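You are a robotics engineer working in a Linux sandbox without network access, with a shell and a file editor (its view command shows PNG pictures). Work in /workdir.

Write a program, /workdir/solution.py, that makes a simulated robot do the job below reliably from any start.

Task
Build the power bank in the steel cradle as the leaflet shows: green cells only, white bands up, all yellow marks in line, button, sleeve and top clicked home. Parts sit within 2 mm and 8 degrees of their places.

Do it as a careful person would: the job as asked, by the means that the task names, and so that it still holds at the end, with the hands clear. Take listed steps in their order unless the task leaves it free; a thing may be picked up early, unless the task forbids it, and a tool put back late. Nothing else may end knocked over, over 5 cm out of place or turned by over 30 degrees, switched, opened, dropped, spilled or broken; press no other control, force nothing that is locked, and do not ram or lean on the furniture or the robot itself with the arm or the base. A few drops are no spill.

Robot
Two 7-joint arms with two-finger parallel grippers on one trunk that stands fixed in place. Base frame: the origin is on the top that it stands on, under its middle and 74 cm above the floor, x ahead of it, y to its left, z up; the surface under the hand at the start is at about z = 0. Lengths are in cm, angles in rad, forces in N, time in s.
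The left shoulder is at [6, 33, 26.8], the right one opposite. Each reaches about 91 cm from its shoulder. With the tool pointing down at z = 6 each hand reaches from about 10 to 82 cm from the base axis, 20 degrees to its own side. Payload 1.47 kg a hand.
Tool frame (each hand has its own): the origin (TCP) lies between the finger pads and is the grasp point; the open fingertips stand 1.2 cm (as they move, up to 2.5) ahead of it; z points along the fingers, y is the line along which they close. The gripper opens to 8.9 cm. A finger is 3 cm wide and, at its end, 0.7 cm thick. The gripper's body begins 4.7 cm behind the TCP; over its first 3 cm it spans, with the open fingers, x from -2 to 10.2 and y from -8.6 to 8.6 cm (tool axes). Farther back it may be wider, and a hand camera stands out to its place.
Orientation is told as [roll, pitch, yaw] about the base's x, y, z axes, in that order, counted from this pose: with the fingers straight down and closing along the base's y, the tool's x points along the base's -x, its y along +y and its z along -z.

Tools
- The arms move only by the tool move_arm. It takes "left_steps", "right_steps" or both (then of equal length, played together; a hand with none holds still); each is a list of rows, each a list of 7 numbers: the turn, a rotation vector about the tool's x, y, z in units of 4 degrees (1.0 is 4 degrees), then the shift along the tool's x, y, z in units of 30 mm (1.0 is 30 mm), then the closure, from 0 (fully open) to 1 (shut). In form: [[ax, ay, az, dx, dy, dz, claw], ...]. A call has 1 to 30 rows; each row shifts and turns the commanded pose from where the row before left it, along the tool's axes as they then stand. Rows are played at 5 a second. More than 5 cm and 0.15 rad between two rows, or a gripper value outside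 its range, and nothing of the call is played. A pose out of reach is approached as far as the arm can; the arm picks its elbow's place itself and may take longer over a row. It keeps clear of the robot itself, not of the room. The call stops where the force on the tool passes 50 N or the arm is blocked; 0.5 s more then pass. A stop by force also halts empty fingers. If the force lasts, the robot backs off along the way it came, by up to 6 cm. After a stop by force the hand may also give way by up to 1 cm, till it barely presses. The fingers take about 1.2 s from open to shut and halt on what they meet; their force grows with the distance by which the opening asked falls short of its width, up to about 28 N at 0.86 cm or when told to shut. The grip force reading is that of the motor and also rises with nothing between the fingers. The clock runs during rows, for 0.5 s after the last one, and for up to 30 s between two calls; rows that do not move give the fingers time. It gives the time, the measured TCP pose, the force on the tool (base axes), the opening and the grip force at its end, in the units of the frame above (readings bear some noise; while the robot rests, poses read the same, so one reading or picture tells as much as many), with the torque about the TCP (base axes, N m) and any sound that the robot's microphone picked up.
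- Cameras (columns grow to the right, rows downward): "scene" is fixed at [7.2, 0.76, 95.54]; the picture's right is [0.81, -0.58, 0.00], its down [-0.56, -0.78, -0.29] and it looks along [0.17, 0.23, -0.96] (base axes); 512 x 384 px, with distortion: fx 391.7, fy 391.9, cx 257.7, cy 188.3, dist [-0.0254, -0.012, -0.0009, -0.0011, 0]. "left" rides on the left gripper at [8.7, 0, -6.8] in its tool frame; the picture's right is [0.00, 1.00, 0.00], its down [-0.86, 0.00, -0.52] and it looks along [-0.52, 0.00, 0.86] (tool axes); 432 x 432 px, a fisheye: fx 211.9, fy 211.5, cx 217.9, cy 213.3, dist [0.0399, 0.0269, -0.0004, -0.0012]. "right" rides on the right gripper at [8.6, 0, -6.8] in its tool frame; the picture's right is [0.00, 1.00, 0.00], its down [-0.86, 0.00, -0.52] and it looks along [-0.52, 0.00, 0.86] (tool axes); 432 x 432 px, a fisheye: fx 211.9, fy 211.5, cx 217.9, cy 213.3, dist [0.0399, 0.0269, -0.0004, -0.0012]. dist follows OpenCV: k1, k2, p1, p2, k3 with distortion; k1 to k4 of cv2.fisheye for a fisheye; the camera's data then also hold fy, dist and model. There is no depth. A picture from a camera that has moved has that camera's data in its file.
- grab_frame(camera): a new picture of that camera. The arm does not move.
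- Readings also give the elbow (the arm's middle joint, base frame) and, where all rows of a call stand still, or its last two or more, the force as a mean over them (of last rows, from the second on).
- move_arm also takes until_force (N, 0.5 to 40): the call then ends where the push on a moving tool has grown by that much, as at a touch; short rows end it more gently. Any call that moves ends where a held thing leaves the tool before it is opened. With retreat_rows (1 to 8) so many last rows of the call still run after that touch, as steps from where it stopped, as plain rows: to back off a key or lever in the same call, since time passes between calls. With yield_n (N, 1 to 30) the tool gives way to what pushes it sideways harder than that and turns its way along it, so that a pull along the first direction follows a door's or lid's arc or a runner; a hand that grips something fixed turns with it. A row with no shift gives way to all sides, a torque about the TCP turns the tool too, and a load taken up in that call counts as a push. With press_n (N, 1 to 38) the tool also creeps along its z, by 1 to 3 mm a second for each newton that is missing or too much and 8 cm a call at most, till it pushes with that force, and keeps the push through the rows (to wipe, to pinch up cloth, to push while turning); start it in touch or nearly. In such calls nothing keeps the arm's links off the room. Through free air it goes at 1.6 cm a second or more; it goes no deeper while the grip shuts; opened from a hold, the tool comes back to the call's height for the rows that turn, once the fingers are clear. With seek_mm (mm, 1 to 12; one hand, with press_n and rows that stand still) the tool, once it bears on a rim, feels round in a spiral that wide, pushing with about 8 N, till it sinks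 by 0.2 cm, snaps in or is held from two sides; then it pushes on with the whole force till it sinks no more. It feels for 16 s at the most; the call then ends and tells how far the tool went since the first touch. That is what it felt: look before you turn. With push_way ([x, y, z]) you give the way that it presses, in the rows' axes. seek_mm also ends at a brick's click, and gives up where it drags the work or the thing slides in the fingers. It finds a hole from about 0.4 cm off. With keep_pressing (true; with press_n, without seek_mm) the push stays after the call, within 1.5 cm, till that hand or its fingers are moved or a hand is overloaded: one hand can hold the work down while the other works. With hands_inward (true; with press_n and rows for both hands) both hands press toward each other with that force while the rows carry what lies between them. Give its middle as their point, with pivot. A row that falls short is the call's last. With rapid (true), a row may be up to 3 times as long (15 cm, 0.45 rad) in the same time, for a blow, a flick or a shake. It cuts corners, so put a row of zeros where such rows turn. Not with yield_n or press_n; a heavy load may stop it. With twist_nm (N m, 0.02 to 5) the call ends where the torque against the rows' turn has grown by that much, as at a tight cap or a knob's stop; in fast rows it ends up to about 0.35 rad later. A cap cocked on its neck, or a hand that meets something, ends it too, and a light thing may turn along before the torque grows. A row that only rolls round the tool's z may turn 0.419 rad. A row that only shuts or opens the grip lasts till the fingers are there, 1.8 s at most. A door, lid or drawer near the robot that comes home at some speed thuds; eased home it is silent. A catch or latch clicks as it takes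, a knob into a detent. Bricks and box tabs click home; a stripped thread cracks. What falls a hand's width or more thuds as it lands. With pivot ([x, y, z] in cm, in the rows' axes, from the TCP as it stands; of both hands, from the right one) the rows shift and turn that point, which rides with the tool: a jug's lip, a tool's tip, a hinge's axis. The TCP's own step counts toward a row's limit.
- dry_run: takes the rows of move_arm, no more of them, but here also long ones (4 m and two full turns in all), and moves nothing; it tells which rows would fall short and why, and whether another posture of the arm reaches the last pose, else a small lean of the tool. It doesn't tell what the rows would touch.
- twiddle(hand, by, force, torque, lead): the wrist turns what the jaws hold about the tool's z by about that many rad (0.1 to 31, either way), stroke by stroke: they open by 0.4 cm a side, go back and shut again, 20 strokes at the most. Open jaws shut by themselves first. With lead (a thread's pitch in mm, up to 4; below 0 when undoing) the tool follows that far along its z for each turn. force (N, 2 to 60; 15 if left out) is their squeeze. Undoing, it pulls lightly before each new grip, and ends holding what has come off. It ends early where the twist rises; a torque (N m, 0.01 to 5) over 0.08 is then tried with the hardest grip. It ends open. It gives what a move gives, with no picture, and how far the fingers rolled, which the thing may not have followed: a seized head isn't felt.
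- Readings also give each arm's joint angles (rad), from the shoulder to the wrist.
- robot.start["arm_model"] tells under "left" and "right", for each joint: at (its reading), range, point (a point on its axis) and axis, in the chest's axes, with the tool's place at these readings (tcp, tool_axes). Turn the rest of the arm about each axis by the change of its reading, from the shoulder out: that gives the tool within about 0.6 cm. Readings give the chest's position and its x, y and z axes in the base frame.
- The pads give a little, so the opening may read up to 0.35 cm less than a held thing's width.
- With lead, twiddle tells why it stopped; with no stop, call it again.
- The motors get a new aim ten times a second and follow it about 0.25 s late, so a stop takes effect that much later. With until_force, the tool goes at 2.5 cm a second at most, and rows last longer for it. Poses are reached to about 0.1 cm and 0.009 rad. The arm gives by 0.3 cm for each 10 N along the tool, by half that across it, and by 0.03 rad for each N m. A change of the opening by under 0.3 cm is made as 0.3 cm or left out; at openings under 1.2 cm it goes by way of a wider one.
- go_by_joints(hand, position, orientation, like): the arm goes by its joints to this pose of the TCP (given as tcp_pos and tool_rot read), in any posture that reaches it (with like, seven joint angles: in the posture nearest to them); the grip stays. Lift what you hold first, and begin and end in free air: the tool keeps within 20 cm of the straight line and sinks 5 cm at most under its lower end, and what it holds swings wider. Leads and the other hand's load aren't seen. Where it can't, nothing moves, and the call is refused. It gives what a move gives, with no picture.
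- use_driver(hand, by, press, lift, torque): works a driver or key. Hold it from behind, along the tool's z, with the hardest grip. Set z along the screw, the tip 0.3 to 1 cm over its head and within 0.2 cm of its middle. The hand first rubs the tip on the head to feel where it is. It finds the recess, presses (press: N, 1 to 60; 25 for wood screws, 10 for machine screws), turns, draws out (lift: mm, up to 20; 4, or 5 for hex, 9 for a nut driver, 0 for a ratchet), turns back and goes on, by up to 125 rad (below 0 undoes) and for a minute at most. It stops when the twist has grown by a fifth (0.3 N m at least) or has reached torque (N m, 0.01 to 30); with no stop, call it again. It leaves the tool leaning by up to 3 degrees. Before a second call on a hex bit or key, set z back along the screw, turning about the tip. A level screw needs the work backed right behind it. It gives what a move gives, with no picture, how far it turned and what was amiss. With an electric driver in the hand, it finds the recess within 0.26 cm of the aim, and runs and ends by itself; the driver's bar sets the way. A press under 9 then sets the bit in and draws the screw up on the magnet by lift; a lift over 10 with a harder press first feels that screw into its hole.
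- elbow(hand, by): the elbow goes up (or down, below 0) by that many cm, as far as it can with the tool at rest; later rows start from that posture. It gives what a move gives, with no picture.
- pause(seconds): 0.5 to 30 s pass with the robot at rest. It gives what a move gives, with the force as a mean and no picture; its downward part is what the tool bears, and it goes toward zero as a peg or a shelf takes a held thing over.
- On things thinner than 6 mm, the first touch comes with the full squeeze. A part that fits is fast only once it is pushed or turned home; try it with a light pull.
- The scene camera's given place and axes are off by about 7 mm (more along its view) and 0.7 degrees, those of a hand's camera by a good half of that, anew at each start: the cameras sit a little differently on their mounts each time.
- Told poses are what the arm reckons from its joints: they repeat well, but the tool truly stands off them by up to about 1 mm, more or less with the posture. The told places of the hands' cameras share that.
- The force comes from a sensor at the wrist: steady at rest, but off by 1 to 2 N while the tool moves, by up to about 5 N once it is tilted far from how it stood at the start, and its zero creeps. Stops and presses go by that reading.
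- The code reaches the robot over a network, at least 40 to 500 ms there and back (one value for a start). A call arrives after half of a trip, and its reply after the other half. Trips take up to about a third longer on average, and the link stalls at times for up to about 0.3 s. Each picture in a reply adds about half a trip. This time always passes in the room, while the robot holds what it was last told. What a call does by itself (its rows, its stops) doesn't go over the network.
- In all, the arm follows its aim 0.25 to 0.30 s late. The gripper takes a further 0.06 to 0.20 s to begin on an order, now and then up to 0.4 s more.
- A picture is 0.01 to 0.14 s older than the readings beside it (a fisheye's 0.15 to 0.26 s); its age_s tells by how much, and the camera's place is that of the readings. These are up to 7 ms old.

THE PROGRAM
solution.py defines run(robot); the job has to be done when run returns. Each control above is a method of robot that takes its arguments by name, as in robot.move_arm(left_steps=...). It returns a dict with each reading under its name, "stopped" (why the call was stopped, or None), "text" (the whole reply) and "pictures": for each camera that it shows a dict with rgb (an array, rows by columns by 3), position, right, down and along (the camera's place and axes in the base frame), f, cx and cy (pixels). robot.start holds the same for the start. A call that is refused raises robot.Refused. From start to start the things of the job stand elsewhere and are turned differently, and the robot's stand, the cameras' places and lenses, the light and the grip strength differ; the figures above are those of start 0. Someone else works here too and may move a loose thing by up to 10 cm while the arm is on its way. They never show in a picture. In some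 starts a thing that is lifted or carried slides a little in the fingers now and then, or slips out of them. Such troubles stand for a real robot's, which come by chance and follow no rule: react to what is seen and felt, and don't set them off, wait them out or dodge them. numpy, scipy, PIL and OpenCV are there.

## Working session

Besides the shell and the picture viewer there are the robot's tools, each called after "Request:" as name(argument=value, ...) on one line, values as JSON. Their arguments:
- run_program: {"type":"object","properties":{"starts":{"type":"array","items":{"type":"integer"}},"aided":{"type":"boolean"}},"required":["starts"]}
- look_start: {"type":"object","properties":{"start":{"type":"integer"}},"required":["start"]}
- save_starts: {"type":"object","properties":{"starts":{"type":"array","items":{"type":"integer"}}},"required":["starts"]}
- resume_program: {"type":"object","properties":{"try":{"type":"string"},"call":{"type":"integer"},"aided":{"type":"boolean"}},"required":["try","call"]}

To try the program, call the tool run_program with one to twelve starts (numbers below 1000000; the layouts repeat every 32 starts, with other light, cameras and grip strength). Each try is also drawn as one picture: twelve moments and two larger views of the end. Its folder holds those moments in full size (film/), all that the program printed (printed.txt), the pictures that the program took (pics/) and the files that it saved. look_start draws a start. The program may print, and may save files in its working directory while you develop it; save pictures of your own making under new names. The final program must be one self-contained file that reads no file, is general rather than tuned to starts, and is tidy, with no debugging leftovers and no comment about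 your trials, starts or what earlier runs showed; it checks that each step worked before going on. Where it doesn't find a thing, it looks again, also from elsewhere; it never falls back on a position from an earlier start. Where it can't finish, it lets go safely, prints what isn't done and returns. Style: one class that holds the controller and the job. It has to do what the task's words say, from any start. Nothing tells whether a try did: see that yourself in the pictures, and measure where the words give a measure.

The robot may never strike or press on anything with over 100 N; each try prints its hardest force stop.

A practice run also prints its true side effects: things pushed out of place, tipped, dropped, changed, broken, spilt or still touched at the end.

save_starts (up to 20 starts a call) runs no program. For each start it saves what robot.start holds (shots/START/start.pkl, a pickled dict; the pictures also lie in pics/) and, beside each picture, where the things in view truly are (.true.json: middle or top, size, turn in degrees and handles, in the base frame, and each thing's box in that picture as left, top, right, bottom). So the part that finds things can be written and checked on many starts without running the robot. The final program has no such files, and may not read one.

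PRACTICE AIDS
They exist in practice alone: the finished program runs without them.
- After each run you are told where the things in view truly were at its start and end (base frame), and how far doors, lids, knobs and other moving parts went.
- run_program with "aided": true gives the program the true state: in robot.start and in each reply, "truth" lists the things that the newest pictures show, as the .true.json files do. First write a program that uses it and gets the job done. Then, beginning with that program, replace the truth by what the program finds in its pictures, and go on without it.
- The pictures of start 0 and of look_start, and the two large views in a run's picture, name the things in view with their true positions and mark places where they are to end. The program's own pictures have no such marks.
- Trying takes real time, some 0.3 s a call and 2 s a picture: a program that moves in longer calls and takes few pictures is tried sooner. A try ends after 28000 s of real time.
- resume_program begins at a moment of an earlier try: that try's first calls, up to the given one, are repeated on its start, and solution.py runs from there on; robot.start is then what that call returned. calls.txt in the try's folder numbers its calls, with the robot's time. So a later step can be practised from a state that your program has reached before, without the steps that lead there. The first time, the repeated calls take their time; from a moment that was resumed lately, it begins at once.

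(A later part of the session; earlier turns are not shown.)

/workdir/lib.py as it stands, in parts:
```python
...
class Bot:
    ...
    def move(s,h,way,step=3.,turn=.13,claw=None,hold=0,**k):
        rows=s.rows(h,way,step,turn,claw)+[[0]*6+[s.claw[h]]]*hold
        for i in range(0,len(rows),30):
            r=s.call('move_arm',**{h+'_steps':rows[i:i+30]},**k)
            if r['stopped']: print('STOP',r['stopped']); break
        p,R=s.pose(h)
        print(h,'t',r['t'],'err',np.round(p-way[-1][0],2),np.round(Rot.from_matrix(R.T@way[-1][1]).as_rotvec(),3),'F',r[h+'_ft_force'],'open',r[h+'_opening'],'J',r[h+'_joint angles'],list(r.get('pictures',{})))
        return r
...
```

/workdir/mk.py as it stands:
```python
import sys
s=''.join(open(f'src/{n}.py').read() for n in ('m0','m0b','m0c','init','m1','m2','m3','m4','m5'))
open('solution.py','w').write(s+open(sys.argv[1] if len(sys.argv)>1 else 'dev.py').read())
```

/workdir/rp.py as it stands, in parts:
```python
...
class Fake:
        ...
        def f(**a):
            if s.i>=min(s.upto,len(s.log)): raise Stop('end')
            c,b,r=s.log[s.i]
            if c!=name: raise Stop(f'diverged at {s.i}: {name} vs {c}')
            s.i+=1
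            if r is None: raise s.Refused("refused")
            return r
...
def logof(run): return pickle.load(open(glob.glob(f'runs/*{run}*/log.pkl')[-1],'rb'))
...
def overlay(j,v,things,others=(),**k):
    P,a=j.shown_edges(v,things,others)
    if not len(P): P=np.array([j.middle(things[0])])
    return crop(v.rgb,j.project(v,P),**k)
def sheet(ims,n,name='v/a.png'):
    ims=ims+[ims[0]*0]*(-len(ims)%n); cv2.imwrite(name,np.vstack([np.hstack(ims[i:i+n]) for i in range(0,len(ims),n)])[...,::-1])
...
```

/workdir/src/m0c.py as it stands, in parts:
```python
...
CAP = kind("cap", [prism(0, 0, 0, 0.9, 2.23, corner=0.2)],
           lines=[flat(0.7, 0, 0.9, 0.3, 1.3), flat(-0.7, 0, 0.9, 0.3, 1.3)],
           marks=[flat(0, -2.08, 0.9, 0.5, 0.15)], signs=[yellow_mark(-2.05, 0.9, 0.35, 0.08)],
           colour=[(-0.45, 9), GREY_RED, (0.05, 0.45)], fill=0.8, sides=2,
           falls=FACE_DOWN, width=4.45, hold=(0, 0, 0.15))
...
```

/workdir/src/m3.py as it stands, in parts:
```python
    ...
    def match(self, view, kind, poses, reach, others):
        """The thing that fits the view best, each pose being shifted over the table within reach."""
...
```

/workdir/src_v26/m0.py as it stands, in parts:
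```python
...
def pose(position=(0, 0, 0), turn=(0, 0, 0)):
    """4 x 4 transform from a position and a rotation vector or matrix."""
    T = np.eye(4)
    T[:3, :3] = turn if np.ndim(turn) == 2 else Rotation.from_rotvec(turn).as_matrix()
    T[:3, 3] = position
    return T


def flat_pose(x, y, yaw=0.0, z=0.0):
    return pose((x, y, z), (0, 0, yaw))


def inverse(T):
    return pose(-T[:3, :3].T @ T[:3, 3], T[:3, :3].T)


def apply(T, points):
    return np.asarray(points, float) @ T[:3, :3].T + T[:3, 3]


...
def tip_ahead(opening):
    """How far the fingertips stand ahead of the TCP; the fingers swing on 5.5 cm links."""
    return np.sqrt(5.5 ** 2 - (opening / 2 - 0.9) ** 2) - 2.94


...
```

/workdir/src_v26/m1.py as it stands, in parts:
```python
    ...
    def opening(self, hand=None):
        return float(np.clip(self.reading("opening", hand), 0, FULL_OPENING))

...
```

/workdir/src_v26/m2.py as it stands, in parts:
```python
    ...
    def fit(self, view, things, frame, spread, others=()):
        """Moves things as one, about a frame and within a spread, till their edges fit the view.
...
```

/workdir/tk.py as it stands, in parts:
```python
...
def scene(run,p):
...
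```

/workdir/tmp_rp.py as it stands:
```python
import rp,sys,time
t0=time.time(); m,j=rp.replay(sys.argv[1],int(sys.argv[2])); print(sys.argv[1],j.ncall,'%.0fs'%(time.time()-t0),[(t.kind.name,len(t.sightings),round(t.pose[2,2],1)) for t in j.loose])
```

```bash
cd /workdir; grep -E " p(8[4-9]|9[0-9]|10[0-2])\]|Setback" runs/026_start2029/dev.txt | cut -c1-200 | tail -42; cat > tmp_d.py <<'E'
from tk import *
j,v=scene('026_start2029',91)
t=[t for t in j.truth if t['name']=='white contact cap'][0]; print(t); print(j.tool(), j.opening())
tool=j.tool(); T=flat_pose(*t['centre'][:2],np.radians(t['yaw']),t['centre'][2]-.8); print('in hand',apply(inverse(tool),T[:3,3]))
frame=pose(apply(tool,(0,0,tip_ahead(4.45)-.6)),tool[:3,:3]); ims=[]
for dx in (-.6,-.3,0,.3,.6):
    row=[]
    for dz in (-.6,-.3,0,.3,.6):
        g=Record(kind=CAP,pose=pose(tool[:3,0]*dx+tool[:3,2]*dz)@T)
        s=j.fit(v,[g],frame,[0.08,0.08,0.08,0.005,0.04,0.01],j.stack)
        e=tool[:3,:3].T@((s.move@g.pose)[:3,3]-T[:3,3]); row.append('%.2f(%5.2f %5.2f)'%(s.support,e[0],e[2]))
        if (dx,dz) in((0,0),(.3,-.3),(-.3,.3)): ims.append(rp.overlay(j,v,[Record(kind=CAP,pose=s.move@g.pose)],size=400))
    print(dx,*row)
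rp.sheet(ims,3)
E
python3 tmp_d.py
```

```text
[432 t1165 p91]   held s0.69 [-0.   -0.09  0.27] [-0.02  1.61  0.19] cap err [ 0.24 -0.01  0.27] 0.1 tilt 2/1
[432 t1165 p91]   stack [-0.11  0.01] moved [-0.09  0.01] shell err [0.   0.02 0.02] 0.8 tilt 0/0
[436 t1172 p92]   held s0.73 [ 0.01  0.   -0.04] [0.01 0.4  0.05] cap err [0.32 0.05 0.31] 0.4 tilt 0/2
[436 t1172 p92]   stack [-0.08 -0.01] moved [ 0.01 -0.03] shell err [ 0.01 -0.01  0.01] 0.6 tilt 0/0
[438 t1179 p92]     move_arm  tcp [-0.03  0.11 11.48] foot 8.67 F [ 0.1 -1.1  1.4] op 4.45 ['stopped in row 5 (left hand): touch']
[439 t1181 p92]     move_arm  tcp [-0.02  0.03 10.91] foot 8.10 F [-0.1 -1.   0.9] op 4.45 ['stopped in row 7 (left hand): touch']
[440 t1183 p92]     move_arm  tcp [-0.04  0.08 10.9 ] foot 8.09 F [-0.1 -1.6  1.1] op 4.45 ['stopped in row 4 (left hand): touch']
[441 t1185 p92]     move_arm {'press_n': 8} tcp [-0.    0.08 10.87] foot 8.06 F [-0.4 -1.6  6.4] op 4.45 []
[442 t1187 p92]     move_arm {'press_n': 1.5} tcp [-0.    0.   10.89] foot 8.08 F [-0.1 -1.2  2.7] op 4.45 []
[443 t1205 p92]     move_arm {'press_n': 8, 'seek_mm': 3} tcp [ 0.15 -0.07 10.86] foot 8.05 F [ 1.3 -0.8  6.6] op 4.45 ['the left tool went since the first touch: [-0.16, -0.15, -0.02]']
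[444 t1207 p92]     move_arm {'press_n': 1.5} tcp [ 0.15 -0.23 10.91] foot 8.10 F [ 0.4 -0.8  1.1] op 4.45 []
Setback: the cap did not go in.
[450 t1213 p93]   held s0.68 [ 0.01 -0.03 -0.04] [0.01 0.32 0.05] cap err [0.25 0.03 0.31] 0.4 tilt 0/2
[450 t1213 p93]   stack [-0.11 -0.02] moved [-0.06  0.  ] shell err [-0.05 -0.01  0.02] 1.1 tilt 0/0
[454 t1220 p94]   held s0.71 [ 0.01  0.02 -0.02] [0.01 0.01 0.02] cap err [ 0.25 -0.    0.33] 0.4 tilt 0/2
[454 t1220 p94]   stack [-0.11 -0.03] moved [-0.02 -0.01] shell err [-0.07 -0.02  0.02] 0.9 tilt 0/0
[456 t1226 p94]     move_arm  tcp [-0.07  0.03 11.51] foot 8.76 F [ 0.1 -0.7  0.8] op 4.45 ['stopped in row 5 (left hand): touch']
[457 t1228 p94]     move_arm  tcp [-0.14  0.   11.51] foot 8.76 F [ 0.1 -0.7  1.5] op 4.45 ['stopped in row 3 (left hand): touch']
[458 t1230 p94]     move_arm {'press_n': 8} tcp [-0.08  0.14 11.49] foot 8.74 F [-0.8 -1.5  6.9] op 4.45 []
[459 t1232 p94]     move_arm {'press_n': 1.5} tcp [-0.1  -0.06 11.53] foot 8.78 F [ 0.1 -0.6  0.7] op 4.45 []
[460 t1240 p94]     move_arm {'press_n': 8, 'seek_mm': 3} tcp [-0.14 -0.12 10.89] foot 8.14 F [ 0.3 -0.8  2. ] op 4.45 ['the left tool went since the first touch: [-0.27, 0.11, -0.58]', 'stopped in ro
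[461 t1242 p94]     move_arm {'press_n': 1.5} tcp [-0.12 -0.11 10.9 ] foot 8.15 F [ 0.3 -0.8  1.2] op 4.45 []
Setback: the cap did not go in.
[465 t1255 p94]     move_arm  tcp [10.96  7.1   3.21] foot 0.46 F [ 0.  -0.6  0.8] op 4.45 ['stopped in row 8 (left hand): touch']
[466 t1256 p94]     move_arm  tcp [10.96  7.11  3.21] foot 0.46 F [-0.2 -0.6  0.9] op 4.45 ['stopped in row 3 (left hand): touch']
[469 t1262 p94] LOSE cap [10.93  7.13  0.92] 0 cap err [11.27  7.14 -8.14] -31.3 tilt 0/2
[471 t1263 p95]   put down [10.97  7.05 11.15] [(array([10.65,  7.13,  0.81]), 0)]
[474 t1271 p96] look_for 40 True [ 2.67  7.1  21.02] lack [] n 5 cpu 3.8
[474 t1271 p96] == take left cap err [-0.    0.01 -0.01] -0.3 tilt 0/0 [10.66  7.13  0.45] cost 0.9 room 4.0 tries 2
[488 t1301 p100]   held s0.66 [ 0.01  0.03 -0.03] [-0.02 -0.42  0.26] cap err [ 0.03 -0.04  0.02] 0.3 tilt 1/0
[494 t1310 p101]   held s0.75 [ 0.06 -0.02  0.34] [ 0.   -0.6  -0.03] cap err [-0.03  0.04 -0.  ] -0.2 tilt 1/1
[494 t1310 p101]   stack [-0.1   0.31] moved [0.   0.32] shell err [-0.07  0.3   0.02] 0.4 tilt 0/0
[498 t1318 p102]   held s0.78 [ 0.02 -0.02 -0.03] [-0.01  0.21  0.1 ] cap err [0.01 0.07 0.04] -0.7 tilt 0/2
[498 t1318 p102]   stack [-0.11  0.32] moved [-0.02  0.  ] shell err [-0.08  0.3   0.02] 0.2 tilt 0/0
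[500 t1325 p102]     move_arm  tcp [-0.14  0.1  11.2 ] foot 8.38 F [ 0.2 -0.2  0.7] op 4.45 ['stopped in row 7 (left hand): touch']
[501 t1327 p102]     move_arm  tcp [-0.06  0.13 10.63] foot 7.81 F [-0.2 -0.9  1.5] op 4.45 ['stopped in row 7 (left hand): touch']
[502 t1328 p102]     move_arm  tcp [-0.05  0.14 10.64] foot 7.82 F [-0.4 -0.3  1.4] op 4.45 ['stopped in row 3 (left hand): touch']
Setback: the board slipped out of the fingers.
Setback: no board is to be seen.
Setback: no board is to be seen.
Setback: no board is to be seen.
Setback: no board is to be seen.
{'name': 'white contact cap', 'centre': [32.7, 27.2, 10.1], 'size': [4.5, 4.5, 1.6], 'yaw': -89.0, 'tilt': 1, 'foot_top_z': [9.2, 10.9]}
[[ 0.02 -1.   -0.01 32.71]
 [-1.   -0.02 -0.   26.99]
 [ 0.    0.01 -1.   12.4 ]
 [ 0.    0.    0.    1.  ]] 4.45
in hand [-0.22 -0.02  3.1 ]
-0.6 0.22(-0.56 -0.55) 0.38(-0.59 -0.27) 0.33(-0.63 -0.02) 0.47(-0.47  0.39) 0.47(-0.65  0.58)
-0.3 0.30(-0.27 -0.56) 0.40(-0.34 -0.28) 0.59(-0.15  0.10) 0.50(-0.31  0.25) 0.32(-0.32  0.59)
0 0.19(-0.00 -0.61) 0.62( 0.16 -0.18) 0.57( 0.01 -0.03) 0.40(-0.14  0.20) 0.28(-0.05  0.60)
0.3 0.15( 0.31 -0.57) 0.68( 0.32 -0.32) 0.41( 0.18 -0.08) 0.30( 0.26  0.29) 0.34( 0.39  0.61)
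0.6 0.62( 0.58 -0.58) 0.28( 0.52 -0.32) 0.35( 0.57  0.00) 0.43( 0.58  0.20) 0.26( 0.56  0.60)
```

```bash
cd /workdir; python3 mk.py; cp solution.py runs/028_sol.py; python3 tmp_rp.py 026_start2047 60 | tail -2 | cut -c1-200
```

```text
stop: end
026_start2047 60 68s [('cell', 8, np.float64(1.0)), ('board', 8, np.float64(1.0)), ('button', 8, np.float64(1.0)), ('cell', 8, np.float64(1.0)), ('sleeve', 6, np.float64(1.0)), ('cell', 6, np.float64(
```

Request:
run_program(starts=[3009,3011,3012,3015,3017,3018,3019,3022,3023,3024,3027,3030], aided=true)

```text
start 3009: the program ran to its end; ended at 886 s after 374 calls; force stops 0; side effects: none; picture: runs/028_start3009/film.png
truly, at the start (base frame, cm): black cell shell middle [41.9, 46.0, 1.8], turned 92.0 degrees; green cell middle [49.8, 26.6, 3.3], turned 129.0 degrees; green cell middle [54.4, 44.5, 3.3], turned 40.0 degrees; green cell middle [48.1, 40.2, 3.3], turned 129.0 degrees; green cell middle [58.0, 21.0, 3.3], turned -137.0 degrees; white contact cap middle [68.9, 27.9, 0.8], turned -46.0 degrees; blue charge board middle [39.1, 32.9, 0.8], turned -72.0 degrees; teal sleeve middle [56.7, 51.6, 2.7], turned 134.0 degrees; black top cap middle [71.0, 42.9, 0.6], turned 111.0 degrees; wiring chart middle [38.9, -27.6, 14.0], turned -135.0 degrees; phone tester middle [18.1, -25.9, 4.7], turned -135.0 degrees; bench supply middle [27.6, -16.3, 4.0], turned -135.0 degrees; bench meter middle [37.2, -6.8, 4.0], turned -135.0 degrees; steel cradle middle [56.3, 31.4, 1.2], turned -135.0 degrees; red test plug middle [17.5, -9.6, 0.6], turned -135.0 degrees; wooden cell stand middle [41.1, 21.1, 1.1], turned -135.0 degrees
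truly, at the end (base frame, cm): black cell shell middle [56.2, 31.4, 3.4], turned -135.0 degrees; blue charge board middle [56.2, 31.3, 9.4], turned -134.0 degrees; orange button middle [55.6, 31.9, 9.8], turned -23.0 degrees; teal sleeve middle [56.2, 31.4, 6.9], turned 135.0 degrees; black top cap middle [56.2, 31.4, 9.7], turned -135.0 degrees; wiring chart middle [38.9, -27.6, 14.0], turned -135.0 degrees; bench supply middle [27.6, -16.3, 4.0], turned -135.0 degrees
stack 11 setbacks 1

start 3011: the program ran to its end; ended at 623 s after 211 calls; force stops 0; side effects: none; picture: runs/028_start3011/film.png
truly, at the start (base frame, cm): black cell shell middle [38.3, 43.2, 1.8], turned -5.0 degrees; green cell middle [61.0, 42.4, 3.3], turned 169.0 degrees; green cell middle [43.9, 27.1, 3.3], turned 71.0 degrees; green cell middle [43.0, 51.8, 3.3], turned 87.0 degrees; green cell middle [67.7, 30.2, 3.3], turned -140.0 degrees; white contact cap middle [72.3, 36.5, 0.8], turned -30.0 degrees; blue charge board middle [47.3, 46.2, 0.8], turned -57.0 degrees; orange button middle [55.5, 50.3, 0.6], turned -104.0 degrees; teal sleeve middle [42.8, 35.1, 2.7], turned -112.0 degrees; black top cap middle [53.2, 20.4, 0.6], turned 119.0 degrees; wiring chart middle [38.9, -27.6, 14.0], turned -135.0 degrees; bench supply middle [27.6, -16.3, 4.0], turned -135.0 degrees; phone tester middle [18.1, -25.9, 4.7], turned -135.0 degrees; bench meter middle [37.2, -6.8, 4.0], turned -135.0 degrees; red test plug middle [17.5, -9.6, 0.6], turned -135.0 degrees; blue test plug middle [20.9, -6.2, 0.6], turned -135.0 degrees
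truly, at the end (base frame, cm): black cell shell middle [56.3, 31.4, 3.4], turned -135.0 degrees; green cell middle [61.0, 42.4, 3.3], turned 169.0 degrees; green cell middle [43.9, 27.1, 3.3], turned 71.0 degrees; green cell middle [43.0, 51.8, 3.3], turned 87.0 degrees; green cell middle [67.7, 30.2, 3.3], turned -140.0 degrees; white contact cap middle [72.3, 36.5, 0.8], turned -30.0 degrees; blue charge board middle [47.3, 46.2, 0.8], turned -57.0 degrees; orange button middle [55.5, 50.3, 0.6], turned -104.0 degrees; teal sleeve middle [42.8, 35.1, 2.7], turned -112.0 degrees; black top cap middle [53.2, 20.4, 0.6], turned 119.0 degrees; wiring chart middle [38.9, -27.6, 14.0], turned -135.0 degrees; bench supply middle [27.6, -16.3, 4.0], turned -135.0 degrees
stack 1 setbacks 5

start 3012: the program ran to its end; ended at 811 s after 384 calls; force stops 0; side effects: none; picture: runs/028_start3012/film.png
truly, at the start (base frame, cm): black cell shell middle [41.5, 49.1, 1.8], turned 36.0 degrees; green cell middle [53.7, 15.7, 3.3], turned -119.0 degrees; green cell middle [63.2, 43.3, 3.3], turned -50.0 degrees; green cell middle [50.7, 37.2, 3.3], turned 166.0 degrees; green cell middle [49.9, 21.4, 3.3], turned -127.0 degrees; white contact cap middle [30.9, 32.8, 0.8], turned -61.0 degrees; blue charge board middle [47.1, 43.1, 0.8], turned 144.0 degrees; orange button middle [48.5, 26.3, 0.6], turned -62.0 degrees; teal sleeve middle [72.8, 41.3, 2.7], turned 145.0 degrees; black top cap middle [66.8, 34.2, 0.6], turned 118.0 degrees; wiring chart middle [38.9, -27.6, 14.0], turned -135.0 degrees; phone tester middle [18.1, -25.9, 4.7], turned -135.0 degrees; bench supply middle [27.6, -16.3, 4.0], turned -135.0 degrees; bench meter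 middle [37.2, -6.8, 4.0], turned -135.0 degrees; steel cradle middle [56.3, 31.4, 1.2], turned -135.0 degrees; red test plug middle [17.5, -9.6, 0.6], turned -135.0 degrees
truly, at the end (base frame, cm): black cell shell middle [56.2, 31.4, 3.4], turned -134.0 degrees; blue charge board middle [56.2, 31.4, 9.4], turned -135.0 degrees; orange button middle [55.7, 32.0, 9.8], turned -46.0 degrees; teal sleeve middle [56.2, 31.4, 6.9], turned 136.0 degrees; black top cap middle [56.2, 31.4, 9.7], turned -134.0 degrees; wiring chart middle [38.9, -27.6, 14.0], turned -135.0 degrees; bench supply middle [27.6, -16.3, 4.0], turned -135.0 degrees
stack 11 setbacks 0

start 3015: the program ran to its end; ended at 728 s after 355 calls; force stops 0; side effects: none; picture: runs/028_start3015/film.png
truly, at the start (base frame, cm): black cell shell middle [40.2, 53.8, 1.8], turned 77.0 degrees; green cell middle [45.6, 38.2, 3.3], turned -34.0 degrees; green cell middle [47.3, 19.9, 3.3], turned -54.0 degrees; green cell middle [31.9, 33.1, 3.3], turned 147.0 degrees; green cell middle [70.5, 31.0, 3.3], turned 63.0 degrees; white contact cap middle [58.2, 50.6, 0.8], turned 90.0 degrees; blue charge board middle [47.0, 44.7, 0.8], turned -145.0 degrees; orange button middle [67.7, 34.0, 0.6], turned -80.0 degrees; teal sleeve middle [65.2, 41.5, 2.7], turned -139.0 degrees; black top cap middle [41.9, 32.5, 0.6], turned -156.0 degrees; wiring chart middle [38.9, -27.6, 14.0], turned -135.0 degrees; bench supply middle [27.6, -16.3, 4.0], turned -135.0 degrees; phone tester middle [18.1, -25.9, 4.7], turned -135.0 degrees; bench meter middle [37.2, -6.8, 4.0], turned -135.0 degrees; steel cradle middle [56.3, 31.4, 1.2], turned -135.0 degrees; red test plug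 middle [17.5, -9.6, 0.6], turned -135.0 degrees
truly, at the end (base frame, cm): black cell shell middle [56.2, 31.4, 3.4], turned -135.0 degrees; blue charge board middle [56.2, 31.3, 9.4], turned -135.0 degrees; orange button middle [55.6, 31.9, 9.8], turned -95.0 degrees; teal sleeve middle [56.2, 31.4, 6.9], turned -135.0 degrees; black top cap middle [56.2, 31.4, 9.7], turned -135.0 degrees; wiring chart middle [38.9, -27.6, 14.0], turned -135.0 degrees; bench supply middle [27.6, -16.3, 4.0], turned -135.0 degrees
stack 11 setbacks 0

start 3017: the program ran to its end; ended at 837 s after 423 calls; force stops 0; side effects: none; picture: runs/028_start3017/film.png
truly, at the start (base frame, cm): black cell shell middle [40.9, 51.1, 1.8], turned 90.0 degrees; green cell middle [50.3, 23.0, 3.3], turned -94.0 degrees; green cell middle [24.9, 38.0, 3.3], turned -24.0 degrees; green cell middle [66.2, 25.0, 3.3], turned -139.0 degrees; green cell middle [55.4, 44.5, 3.3], turned -37.0 degrees; white contact cap middle [64.7, 37.6, 0.8], turned -179.0 degrees; blue charge board middle [61.1, 22.9, 0.8], turned 132.0 degrees; orange button middle [28.5, 32.3, 0.6], turned -129.0 degrees; teal sleeve middle [45.2, 35.4, 2.7], turned 9.0 degrees; black top cap middle [55.5, 56.9, 0.6], turned 170.0 degrees; wiring chart middle [38.9, -27.6, 14.0], turned -135.0 degrees; phone tester middle [18.1, -25.9, 4.7], turned -135.0 degrees; bench supply middle [27.6, -16.3, 4.0], turned -135.0 degrees; bench meter middle [37.2, -6.8, 4.0], turned -135.0 degrees; steel cradle middle [56.3, 31.4, 1.2], turned -135.0 degrees; wooden cell stand middle [41.1, 21.1, 1.1], turned -135.0 degrees
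truly, at the end (base frame, cm): black cell shell middle [56.2, 31.4, 3.4], turned -135.0 degrees; blue charge board middle [56.3, 31.5, 9.4], turned -135.0 degrees; orange button middle [55.7, 32.0, 9.8], turned -55.0 degrees; teal sleeve middle [56.2, 31.4, 6.9], turned -45.0 degrees; black top cap middle [56.2, 31.4, 9.7], turned -135.0 degrees; wiring chart middle [38.9, -27.6, 14.0], turned -135.0 degrees; bench supply middle [27.6, -16.3, 4.0], turned -135.0 degrees
stack 11 setbacks 3

start 3018: the program ran to its end; ended at 731 s after 368 calls; force stops 0; side effects: none; picture: runs/028_start3018/film.png
truly, at the start (base frame, cm): black cell shell middle [55.9, 45.8, 1.8], turned -178.0 degrees; green cell middle [41.4, 30.9, 3.3], turned 135.0 degrees; green cell middle [40.2, 45.5, 3.3], turned -60.0 degrees; green cell middle [47.9, 34.5, 3.3], turned 114.0 degrees; green cell middle [36.5, 37.0, 3.3], turned -124.0 degrees; white contact cap middle [46.7, 43.3, 0.8], turned 113.0 degrees; blue charge board middle [46.8, 26.5, 0.8], turned -90.0 degrees; orange button middle [43.9, 32.9, 0.6], turned -35.0 degrees; teal sleeve middle [68.5, 42.1, 2.7], turned -11.0 degrees; black top cap middle [42.2, 52.9, 0.6], turned 119.0 degrees; wiring chart middle [38.9, -27.6, 14.0], turned -135.0 degrees; bench supply middle [27.6, -16.3, 4.0], turned -135.0 degrees; phone tester middle [18.1, -25.9, 4.7], turned -135.0 degrees; bench meter middle [37.2, -6.8, 4.0], turned -135.0 degrees; red test plug middle [17.5, -9.6, 0.6], turned -135.0 degrees; blue test plug middle [20.9, -6.2, 0.6], turned -135.0 degrees
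truly, at the end (base frame, cm): black cell shell middle [56.2, 31.4, 3.4], turned -135.0 degrees; blue charge board middle [56.2, 31.4, 9.4], turned -135.0 degrees; orange button middle [55.6, 32.0, 9.8], turned -51.0 degrees; teal sleeve middle [56.2, 31.4, 6.9], turned -45.0 degrees; black top cap middle [56.2, 31.4, 9.7], turned -135.0 degrees; wiring chart middle [38.9, -27.6, 14.0], turned -135.0 degrees; bench supply middle [27.6, -16.3, 4.0], turned -135.0 degrees
stack 11 setbacks 0

start 3019: the program ran to its end; ended at 1080 s after 480 calls; force stops 0; side effects: none; picture: runs/028_start3019/film.png
truly, at the start (base frame, cm): black cell shell middle [71.0, 44.4, 1.8], turned 58.0 degrees; green cell middle [32.8, 47.7, 3.3], turned -146.0 degrees; green cell middle [44.4, 30.3, 3.3], turned -84.0 degrees; green cell middle [35.8, 34.7, 3.3], turned 52.0 degrees; green cell middle [53.1, 53.3, 3.3], turned 115.0 degrees; white contact cap middle [66.6, 28.3, 0.8], turned -162.0 degrees; blue charge board middle [41.5, 41.2, 0.8], turned 5.0 degrees; orange button middle [47.6, 52.7, 0.6], turned -53.0 degrees; teal sleeve middle [61.7, 46.3, 2.7], turned -167.0 degrees; black top cap middle [76.9, 38.0, 0.6], turned 97.0 degrees; wiring chart middle [38.9, -27.6, 14.0], turned -135.0 degrees; phone tester middle [18.1, -25.9, 4.7], turned -135.0 degrees; bench supply middle [27.6, -16.3, 4.0], turned -135.0 degrees; rusty cell middle [44.1, 18.1, 3.8], turned -135.0 degrees; wooden cell stand middle [41.1, 21.1, 1.1], turned -135.0 degrees; steel cradle middle [56.3, 31.4, 1.2], turned -135.0 degrees
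truly, at the end (base frame, cm): black cell shell middle [56.2, 31.4, 3.4], turned -135.0 degrees; blue charge board middle [56.2, 31.4, 9.4], turned -134.0 degrees; orange button middle [55.6, 32.0, 9.8], turned -101.0 degrees; teal sleeve middle [56.2, 31.4, 6.9], turned 135.0 degrees; black top cap middle [56.2, 31.4, 9.7], turned -135.0 degrees; wiring chart middle [38.9, -27.6, 14.0], turned -135.0 degrees; bench supply middle [27.6, -16.3, 4.0], turned -135.0 degrees
stack 11 setbacks 5

start 3022: the program ran to its end; ended at 865 s after 399 calls; force stops 0; side effects: none; picture: runs/028_start3022/film.png
truly, at the start (base frame, cm): black cell shell middle [66.6, 36.6, 1.8], turned -13.0 degrees; green cell middle [56.3, 18.7, 3.3], turned -168.0 degrees; green cell middle [41.8, 5.8, 3.3], turned -57.0 degrees; green cell middle [29.7, 34.3, 3.3], turned 177.0 degrees; green cell middle [59.5, 49.9, 3.3], turned 150.0 degrees; white contact cap middle [51.7, 22.6, 0.8], turned -48.0 degrees; blue charge board middle [47.8, 49.3, 0.8], turned 97.0 degrees; orange button middle [36.1, 34.6, 0.6], turned -56.0 degrees; teal sleeve middle [74.8, 40.5, 2.7], turned 110.0 degrees; black top cap middle [42.8, 32.5, 0.6], turned -120.0 degrees; wiring chart middle [38.9, -27.6, 14.0], turned -135.0 degrees; phone tester middle [18.1, -25.9, 4.7], turned -135.0 degrees; bench supply middle [27.6, -16.3, 4.0], turned -135.0 degrees; bench meter middle [37.2, -6.8, 4.0], turned -135.0 degrees; red test plug middle [17.5, -9.6, 0.6], turned -135.0 degrees
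truly, at the end (base frame, cm): black cell shell middle [56.2, 31.4, 3.4], turned -135.0 degrees; blue charge board middle [56.2, 31.4, 9.4], turned -135.0 degrees; orange button middle [55.6, 32.0, 9.8], turned -72.0 degrees; teal sleeve middle [56.2, 31.4, 6.9], turned 135.0 degrees; black top cap middle [56.2, 31.4, 9.7], turned -135.0 degrees; wiring chart middle [38.9, -27.6, 14.0], turned -135.0 degrees; bench supply middle [27.6, -16.3, 4.0], turned -135.0 degrees
stack 11 setbacks 1

start 3023: the program ran to its end; ended at 828 s after 394 calls; force stops 0; side effects: none; picture: runs/028_start3023/film.png
truly, at the start (base frame, cm): black cell shell middle [47.3, 43.2, 1.8], turned -33.0 degrees; green cell middle [47.7, 51.3, 3.3], turned -81.0 degrees; green cell middle [47.8, 23.8, 3.3], turned -88.0 degrees; green cell middle [40.3, 31.0, 3.3], turned 29.0 degrees; green cell middle [38.6, 44.1, 3.3], turned -176.0 degrees; white contact cap middle [65.7, 44.7, 0.8], turned -52.0 degrees; blue charge board middle [45.6, 33.9, 0.8], turned -37.0 degrees; orange button middle [53.3, 39.2, 0.6], turned -133.0 degrees; teal sleeve middle [72.1, 35.9, 2.7], turned -140.0 degrees; black top cap middle [32.7, 37.7, 0.6], turned 110.0 degrees; wiring chart middle [38.9, -27.6, 14.0], turned -135.0 degrees; phone tester middle [18.1, -25.9, 4.7], turned -135.0 degrees; bench supply middle [27.6, -16.3, 4.0], turned -135.0 degrees; bench meter middle [37.2, -6.8, 4.0], turned -135.0 degrees; steel cradle middle [56.3, 31.4, 1.2], turned -135.0 degrees; wooden cell stand middle [41.1, 21.1, 1.1], turned -135.0 degrees
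truly, at the end (base frame, cm): black cell shell middle [56.3, 31.4, 3.4], turned -135.0 degrees; blue charge board middle [56.2, 31.5, 9.4], turned -135.0 degrees; orange button middle [55.6, 32.0, 9.8], turned -147.0 degrees; teal sleeve middle [56.3, 31.4, 6.9], turned -135.0 degrees; black top cap middle [56.3, 31.4, 9.7], turned -135.0 degrees; wiring chart middle [38.9, -27.6, 14.0], turned -135.0 degrees; bench supply middle [27.6, -16.3, 4.0], turned -135.0 degrees
stack 11 setbacks 1

start 3024: the program ran to its end; ended at 807 s after 419 calls; force stops 0; side effects: none; picture: runs/028_start3024/film.png
truly, at the start (base frame, cm): black cell shell middle [57.5, 51.9, 1.8], turned 134.0 degrees; green cell middle [59.6, 23.5, 3.3], turned -59.0 degrees; green cell middle [49.9, 26.1, 3.3], turned 73.0 degrees; green cell middle [48.3, 5.5, 3.3], turned -129.0 degrees; green cell middle [62.9, 20.7, 3.3], turned -49.0 degrees; white contact cap middle [62.9, 42.7, 0.8], turned 74.0 degrees; blue charge board middle [39.2, 47.3, 0.8], turned -75.0 degrees; teal sleeve middle [49.4, 40.9, 2.7], turned 102.0 degrees; black top cap middle [42.0, 35.5, 0.6], turned -126.0 degrees; wiring chart middle [38.9, -27.6, 14.0], turned -135.0 degrees; phone tester middle [18.1, -25.9, 4.7], turned -135.0 degrees; bench supply middle [27.6, -16.3, 4.0], turned -135.0 degrees; bench meter middle [37.2, -6.8, 4.0], turned -135.0 degrees; steel cradle middle [56.3, 31.4, 1.2], turned -135.0 degrees; red test plug middle [17.5, -9.6, 0.6], turned -135.0 degrees; wooden cell stand middle [41.1, 21.1, 1.1], turned -135.0 degrees
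truly, at the end (base frame, cm): black cell shell middle [56.2, 31.4, 3.4], turned -135.0 degrees; blue charge board middle [56.3, 31.4, 9.4], turned -134.0 degrees; orange button middle [55.7, 31.9, 9.8], turned -171.0 degrees; teal sleeve middle [56.2, 31.4, 6.9], turned 45.0 degrees; black top cap middle [56.2, 31.4, 9.7], turned -135.0 degrees; wiring chart middle [38.9, -27.6, 14.0], turned -135.0 degrees; bench supply middle [27.6, -16.3, 4.0], turned -135.0 degrees
stack 11 setbacks 2

start 3027: the program ran to its end; ended at 960 s after 369 calls; force stops 0; side effects: none; picture: runs/028_start3027/film.png
truly, at the start (base frame, cm): black cell shell middle [53.2, 51.9, 1.8], turned -123.0 degrees; green cell middle [51.1, 45.3, 3.3], turned -145.0 degrees; green cell middle [63.5, 43.3, 3.3], turned 64.0 degrees; green cell middle [35.5, 8.9, 3.3], turned -59.0 degrees; green cell middle [61.2, 38.3, 3.3], turned 8.0 degrees; white contact cap middle [73.8, 37.8, 0.8], turned 69.0 degrees; blue charge board middle [68.4, 32.2, 0.8], turned -73.0 degrees; teal sleeve middle [33.0, 46.1, 2.7], turned -58.0 degrees; black top cap middle [46.0, 47.7, 0.6], turned 135.0 degrees; wiring chart middle [38.9, -27.6, 14.0], turned -135.0 degrees; phone tester middle [18.1, -25.9, 4.7], turned -135.0 degrees; bench supply middle [27.6, -16.3, 4.0], turned -135.0 degrees; bench meter middle [37.2, -6.8, 4.0], turned -135.0 degrees; red test plug middle [17.5, -9.6, 0.6], turned -135.0 degrees; steel cradle middle [56.3, 31.4, 1.2], turned -135.0 degrees; blue test plug middle [20.9, -6.2, 0.6], turned -135.0 degrees
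truly, at the end (base frame, cm): black cell shell middle [56.3, 31.5, 3.4], turned -135.0 degrees; green cell middle [51.1, 45.3, 3.3], turned -145.0 degrees; green cell middle [63.5, 43.3, 3.3], turned 64.0 degrees; green cell middle [35.5, 8.9, 3.3], turned -59.0 degrees; green cell middle [61.2, 38.3, 3.3], turned 8.0 degrees; white contact cap middle [73.8, 37.8, 0.8], turned 69.0 degrees; blue charge board middle [68.4, 32.2, 0.8], turned -73.0 degrees; orange button middle [70.3, 46.6, 0.6], turned -159.0 degrees; teal sleeve middle [33.0, 46.1, 2.7], turned -58.0 degrees; black top cap middle [46.0, 47.7, 0.6], turned 135.0 degrees; wiring chart middle [38.9, -27.6, 14.0], turned -135.0 degrees; bench supply middle [27.6, -16.3, 4.0], turned -135.0 degrees
stack 1 setbacks 5

start 3030: the program ran to its end; ended at 742 s after 374 calls; force stops 0; side effects: none; picture: runs/028_start3030/film.png
truly, at the start (base frame, cm): black cell shell middle [60.5, 53.2, 1.8], turned -12.0 degrees; green cell middle [44.4, 28.3, 3.3], turned -131.0 degrees; green cell middle [38.8, 47.4, 3.3], turned 116.0 degrees; green cell middle [69.7, 30.7, 3.3], turned 64.0 degrees; green cell middle [52.7, 19.4, 3.3], turned -150.0 degrees; white contact cap middle [66.6, 44.7, 0.8], turned 47.0 degrees; blue charge board middle [39.4, 33.8, 0.8], turned 148.0 degrees; orange button middle [54.8, 40.9, 0.6], turned -115.0 degrees; teal sleeve middle [63.9, 25.2, 2.7], turned 55.0 degrees; black top cap middle [45.3, 49.6, 0.6], turned -156.0 degrees; wiring chart middle [38.9, -27.6, 14.0], turned -135.0 degrees; bench supply middle [27.6, -16.3, 4.0], turned -135.0 degrees; phone tester middle [18.1, -25.9, 4.7], turned -135.0 degrees; bench meter middle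 [37.2, -6.8, 4.0], turned -135.0 degrees; steel cradle middle [56.3, 31.4, 1.2], turned -135.0 degrees; red test plug middle [17.5, -9.6, 0.6], turned -135.0 degrees
truly, at the end (base frame, cm): black cell shell middle [56.2, 31.4, 3.4], turned -135.0 degrees; blue charge board middle [56.2, 31.4, 9.4], turned -135.0 degrees; orange button middle [55.6, 32.0, 9.8], turned -129.0 degrees; teal sleeve middle [56.2, 31.4, 6.9], turned 45.0 degrees; black top cap middle [56.2, 31.4, 9.7], turned -135.0 degrees; wiring chart middle [38.9, -27.6, 14.0], turned -135.0 degrees; bench supply middle [27.6, -16.3, 4.0], turned -135.0 degrees
stack 11 setbacks 1
```

```bash
cd /workdir; for r in 3011 3027; do echo $r; cut -c1-190 runs/028_start$r/dev.txt | awk 'NR<=22 || /Setback|Gave|END|Trace|Error/'; done; for r in 3009 3017 3019 3022 3023 3024 3030; do echo $r; grep -B1 "Setback" runs/028_start$r/dev.txt | grep -v '^--' | cut -c1-150; done
```

```text
3011
[7 t22 p1] HAND left
[10 t31 p2] look_for 322 True [  1.72 -10.64  15.01] lack ['cell', 'cap', 'button', 'top'] n 10 cpu 5.1
[14 t41 p3] look_for 264 True [-10.04  -7.43  14.98] lack ['top'] n 10 cpu 5.3
[17 t50 p4] look_for 145 True [20.02  1.34 14.98] lack [] n 10 cpu 3.2
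[17 t50 p4] == take left shell err [-0.07 -0.07 -0.  ] -0.1 tilt 0/0 [  4.36 -21.08   1.8 ] cost 0.4 room 4.0 tries 2
[31 t75 p8]   held s0.45 [0.07 0.01 0.01] [0.02 0.7  0.22] shell err [-0.01 -0.01 -0.01] 0.2 tilt 1/0
[37 t84 p9]   held s0.54 [-0.06 -0.02  0.  ] [-0.07 -0.22 -0.08] shell err [-0.01 -0.04 -0.06] -0.2 tilt 0/1
[37 t84 p9]   stack [-0. -0.] moved [0.01 0.  ] cradle err [-0.   -0.04 -0.  ] -0.0 tilt 0/0
[39 t92 p9]     move_arm  tcp [-0.01  0.01  8.35] foot 4.45 F [0.2 0.1 0.3] op 3.37 ['stopped in row 16 (left hand): the held thing left the tool']
[40 t95 p9] LOSE shell [-0.05  0.04  6.25] 0 shell err [-0.06 -0.01 -4.55] -0.3 tilt 0/1
Setback: the shell slipped out of the fingers.
[45 t102 p10] look_for 161 True [-6.43  0.68 15.05] lack ['shell'] n 9 cpu 5.3
[49 t111 p11] look_for 101 True [  7.94 -10.66  15.01] lack ['shell'] n 9 cpu 4.8
[52 t119 p12] look_for 65 True [30.94  3.94 15.03] lack ['shell'] n 9 cpu 4.6
[55 t127 p13] look_for 51 True [ -9.39 -21.75  15.04] lack ['shell'] n 9 cpu 3.1
[58 t134 p14] look_for 24 True [-11.8   -5.39  20.95] lack ['shell'] n 9 cpu 4.1
[62 t145 p15] look_for 19 True [ 10.91 -16.62  15.  ] lack ['shell'] n 9 cpu 3.8
[67 t154 p16] look_for 16 True [-8.67  9.62 14.99] lack ['shell'] n 9 cpu 4.1
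[67 t154 p16] look_for 14 False [-8.67  9.62 14.99] lack ['shell'] n 9 cpu 0.5
[67 t154 p16] look_for 14 False [-8.67  9.62 14.99] lack ['shell'] n 9 cpu 0.7
[67 t154 p16] look_for 14 False [-8.67  9.62 14.99] lack ['shell'] n 9 cpu 0.7
[67 t154 p16] look_for 14 False [-8.67  9.62 14.99] lack ['shell'] n 9 cpu 0.5
Setback: no shell is to be seen.
Setback: no shell is to be seen.
Setback: no shell is to be seen.
Setback: no shell is to be seen.
Gave up: the shell could not be put in. Not done: shell, cell, cell, cell, cell, cap, board, button, sleeve, top.
[211 t623 p53] END 1 cpu 378 MB 863 mount [-0.04 -0.06  0.07]
3027
[0 t0 p0]   route 3 zmax 48 lean 7 cpu 0.1
[2 t10 p0] HAND left
[5 t19 p1] look_for 340 True [ 2.19 -3.22 15.07] lack ['cell', 'cap', 'board', 'button', 'sleeve'] n 10 cpu 8.1
[8 t31 p2] look_for 324 True [ -6.75 -13.96  15.02] lack ['board', 'button'] n 10 cpu 5.6
[12 t42 p3] look_for 239 True [ 4.53  0.37 14.98] lack [] n 10 cpu 4.3
[15 t51 p4] look_for 6 True [-14.75 -28.59  15.03] lack [] n 10 cpu 3.0
[15 t51 p4] == take left shell err [ 0.05  0.03 -0.  ] 0.3 tilt 0/0 [-12.34 -16.62   1.8 ] cost 0.5 room 4.0 tries 2
[29 t78 p8]   held s0.43 [-0.03 -0.04  0.03] [-0.    0.42 -0.06] shell err [ 0.07  0.01 -0.04] -0.4 tilt 0/0
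[35 t88 p9]   held s0.47 [-0.05 -0.06  0.08] [-0.06  0.38 -0.03] shell err [ 0.11 -0.03 -0.13] -0.3 tilt 0/0
[35 t88 p9]   stack [-0.  0.] moved [ 0.01 -0.  ] cradle err [ 0.12 -0.03 -0.  ] 0.2 tilt 0/0
[37 t97 p9]     move_arm  tcp [-0.07  0.41  7.73] foot 3.68 F [ 4.2 -2.4  2.9] op 2.65 ['stopped in row 21 (left hand): the held thing left the tool']
[38 t100 p9] LOSE shell [-0.    1.02  6.12] 0 shell err [ 0.05  1.06 -4.78] -0.1 tilt 1/0
Setback: the shell slipped out of the fingers.
[44 t110 p10] look_for 213 True [11.23 -5.57 14.98] lack ['shell'] n 9 cpu 3.9
[48 t119 p11] look_for 170 True [-12.44   2.98  14.97] lack ['shell'] n 9 cpu 4.2
[52 t128 p12] look_for 101 True [17.7  -7.21 14.99] lack ['shell'] n 9 cpu 4.6
[55 t136 p13] look_for 49 True [  5.36 -26.62  14.98] lack ['shell'] n 9 cpu 3.6
[59 t143 p14] look_for 35 True [15.09  9.85 14.95] lack ['shell'] n 9 cpu 4.2
[63 t153 p15] look_for 20 True [-14.63  -6.72  15.01] lack ['shell'] n 9 cpu 5.4
[67 t164 p16] look_for 15 True [  8.   -29.19  15.01] lack ['shell'] n 9 cpu 4.1
[71 t172 p17] look_for 14 True [-15.4  -13.78  14.99] lack ['shell'] n 9 cpu 4.4
[75 t183 p18] look_for 9 True [ 2.28 -1.02 14.98] lack ['shell'] n 9 cpu 4.0
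Setback: no shell is to be seen.
Setback: no shell is to be seen.
Setback: no shell is to be seen.
Setback: no shell is to be seen.
Gave up: the shell could not be put in. Not done: shell, cell, cell, cell, cell, cap, board, button, sleeve, top.
[369 t960 p88] END 1 cpu 492 MB 856 mount [-0.45  0.45 -0.23]
3009
[212 t525 p48] LOSE board [ 11.01 -13.32   0.76] 8 board err [ 0.05 -0.03 -0.05] -0.3 tilt 0/0
Setback: the board is not where it was.
3017
[22 t58 p6] LOSE shell [ -3.04 -24.84   1.8 ] 4 shell err [ 2.52 -5.83  0.  ] 2.0 tilt 0/0
Setback: the shell is not where it was.
[109 t241 p26] LOSE cell [10.08  1.75  9.88] 0 cell err [-0.11  0.08  6.58] 0.0 tilt 0/0
Setback: the cell slipped out of the fingers.
[354 t720 p76]     move_arm {'press_n': 1.5} tcp [ 0.09 -0.17 10.55] foot 4.81 F [ 0.6 -0.2  2.4] op 4.99 []
Setback: the sleeve did not go in.
3019
[68 t180 p16] LOSE cell [ 9.07 -7.55  9.11] 0 cell err [-0.17  0.05  5.81] 0.0 tilt 0/0
Setback: the cell slipped out of the fingers.
[210 t510 p48] LOSE cap [-5.06  9.53  0.44] 8 cap err [ 6.02 -1.39  0.  ] 4.4 tilt 0/0
Setback: the cap is not where it was.
[231 t561 p53] LOSE cap [-11.15  10.8    6.91] 0 cap err [-0.04 -0.1   6.47] -0.2 tilt 1/0
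Setback: the cap slipped out of the fingers.
[258 t620 p59] LOSE cap [-11.21  10.94   7.7 ] 0 cap err [ 0.01 -0.08  7.26] -0.7 tilt 0/0
Setback: the cap slipped out of the fingers.
[429 t978 p93] LOSE top [-15.5    7.58  11.2 ] 0 top err [ 3.78 -2.38 10.61] 16.3 tilt 2/0
Setback: the top slipped out of the fingers.
3022
[75 t189 p18] LOSE cell [8.84 8.99 9.17] 0 cell err [-0.15 -0.12  5.86] 0.0 tilt 0/0
Setback: the cell slipped out of the fingers.
3023
[31 t84 p8] LOSE shell [-1.54 -8.3  10.73] 0 shell err [0.36 6.42 8.93] -45.2 tilt 0/0
Setback: the shell slipped out of the fingers.
3024
[33 t77 p9] LOSE shell [-15.23 -13.62  10.2 ] 0 shell err [ 0.04 -0.03  8.4 ] -0.1 tilt 0/0
Setback: the shell slipped out of the fingers.
[159 t331 p37] LOSE cell [ 2.81 12.21 11.67] 0 cell err [-0.06 -0.1   8.37] 0.0 tilt 0/0
Setback: the cell slipped out of the fingers.
3030
[19 t48 p5] LOSE shell [-18.35 -12.41   1.8 ] 4 shell err [-8.39 -0.38 -0.  ] -0.2 tilt 0/0
Setback: the shell is not where it was.
```

```bash
cd /workdir; python3 - <<'E'
import glob,re
for f in sorted(glob.glob('runs/0*/dev.txt')):
    L=open(f).read().split('\n'); t0=None
    for i,l in enumerate(L):
        if '== take' in l: t0=None; n=0
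        if ' held s' in l and t0 is None:
            mm=re.match(r'\[(\d+) t(\d+)',l); t0=(int(mm[1]),int(mm[2]))
        if l.startswith('Setback') and ('slipped' in l or 'slid' in l):
            p=L[i-1]; mm=re.match(r'\[(\d+) t(\d+) p\d+\] LOSE (\w+) (\[.*?\])',p)
            if mm and t0: print(f[5:-8],mm[3],mm[4],'calls',int(mm[1])-t0[0],'dt',int(mm[2])-t0[1])
            else: print(f[5:-8],l)
E
for r in 3011 3027; do python3 - <<E
import rp,numpy as np
s,log=rp.logof('028_start$r')
for i,(c,a,r) in enumerate(log[28:42],29):
    if r and 'left_tcp_pos' in r: print(i,c,r['t'],np.array(r['left_tcp_pos']),r['left_opening'],r['left_grip_force'],r['stopped'],[l for l in r['text'].split('\n') if 'heard' in l])
E
done
```

```text
015_start107 shell [-19.53   1.21  10.52] calls 1 dt 4
015_start107 shell [-0.03 -0.07 10.8 ] calls 3 dt 9
015_start112 cell [ 2.8  12.33  9.5 ] calls 1 dt 2
015_start203 cell [ 12.09 -16.8   12.09] calls 1 dt 3
015_start203 cell [ 11.12 -23.65  12.35] calls 2 dt 6
019_start107 cell [ 6.99 -9.52 13.29] calls 3 dt 9
019_start107 button [-0.22 -0.91 12.23] calls 3 dt 7
019_start232 board [ 19.98 -22.86   8.94] calls 3 dt 14
019_start242 cell [25.48 11.97 12.43] calls 4 dt 15
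019_start244 cell [ 5.77  7.41 13.03] calls 3 dt 9
019_start244 cell [-17.92   6.29   9.63] calls 2 dt 6
019_start244 cell [-17.54   5.29   9.63] calls 2 dt 6
022_start1000 cell [8.61 4.05 9.05] calls 2 dt 5
022_start1023 top [-14.98   3.91   1.72] calls 4 dt 16
023_start1 cell [ -7.94 -10.55  12.01] calls 2 dt 6
025_start2046 cell [-0.48  4.09 15.46] calls 10 dt 32
025_start2046 cell [8.59 9.71 9.83] calls 2 dt 6
025_start2046 cap [  4.23 -31.    12.11] calls 8 dt 26
026_start2029 cell [15.27  9.93  9.89] calls 2 dt 8
026_start2029 board [-6.19 15.04  9.73] calls 5 dt 22
026_start2033 board [0.52 8.25 9.99] calls 5 dt 18
026_start2040 board [ 14.6  -19.52   9.93] calls 3 dt 8
027_start2033 board [0.52 8.25 9.99] calls 5 dt 18
028_start3011 shell [-0.05  0.04  6.25] calls 9 dt 20
028_start3017 cell [10.08  1.75  9.88] calls 2 dt 7
028_start3019 cell [ 9.07 -7.55  9.11] calls 2 dt 7
028_start3019 cap [-11.15  10.8    6.91] calls 2 dt 7
028_start3019 cap [-11.21  10.94   7.7 ] calls 2 dt 7
028_start3019 top [-15.5    7.58  11.2 ] calls 3 dt 8
028_start3022 cell [8.84 8.99 9.17] calls 2 dt 7
028_start3023 shell [-1.54 -8.3  10.73] calls 3 dt 9
028_start3024 shell [-15.23 -13.62  10.2 ] calls 2 dt 5
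028_start3024 cell [ 2.81 12.21 11.67] calls 2 dt 5
028_start3027 shell [-0.    1.02  6.12] calls 9 dt 22
29 move_arm 74.2 [38.28 43.32  3.89] 5.02 26.9 None []
30 pause 75.3 [38.28 43.32  3.89] 5.02 27.4 None []
32 move_arm 78.3 [38.24 43.36 12.69] 5.02 26.7 None []
33 go_by_joints 81.2 [56.33 31.45 12.95] 5.02 27.6 None []
34 move_arm 82.0 [56.3  31.48 12.94] 5.02 27.1 None []
35 move_arm 82.8 [56.24 31.39 12.85] 5.02 27.6 None []
36 pause 83.8 [56.24 31.39 12.84] 5.02 26.3 None []
38 move_arm 88.6 [56.21 31.4  12.88] 5.02 26.7 None []
39 move_arm 92.1 [56.28 31.43  8.35] 3.37 1.5 stopped in row 16 (left hand): the held thing left the tool; the commanded pose is now the measured one []
40 pause 94.7 [56.29 31.42  8.35] 0.0 16.1 None []
41 move_arm 96.5 [56.29 31.42  8.34] 6.04 0.1 None []
42 move_arm 97.5 [56.31 31.37 11.06] 6.04 0.1 None []
30 move_arm 81.7 [53.18 51.79 12.74] 4.99 27.3 None []
31 go_by_joints 83.9 [56.18 31.45 12.94] 4.99 26.4 None []
32 move_arm 85.5 [56.28 31.24 12.9 ] 4.99 27.9 None []
33 move_arm 86.4 [56.21 31.34 13.02] 4.99 27.1 None []
34 pause 87.5 [56.23 31.33 13.02] 4.99 27.8 None []
36 move_arm 92.1 [56.32 31.37 13.  ] 4.99 28.0 None []
37 move_arm 97.2 [56.53 31.1   7.73] 2.65 3.5 stopped in row 21 (left hand): the held thing left the tool; the commanded pose is now the measured one []
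38 pause 99.9 [57.   30.63  8.37] 0.0 22.5 None []
39 move_arm 102.8 [57.02 30.58  8.38] 5.97 0.1 None []
40 move_arm 103.9 [56.44 31.24 10.24] 5.97 0.0 None []
41 move_arm 104.8 [57.   30.58 11.13] 5.97 0.1 None []
42 go_by_joints 108.5 [44.28 27.37 14.97] 5.97 0.0 None []
```

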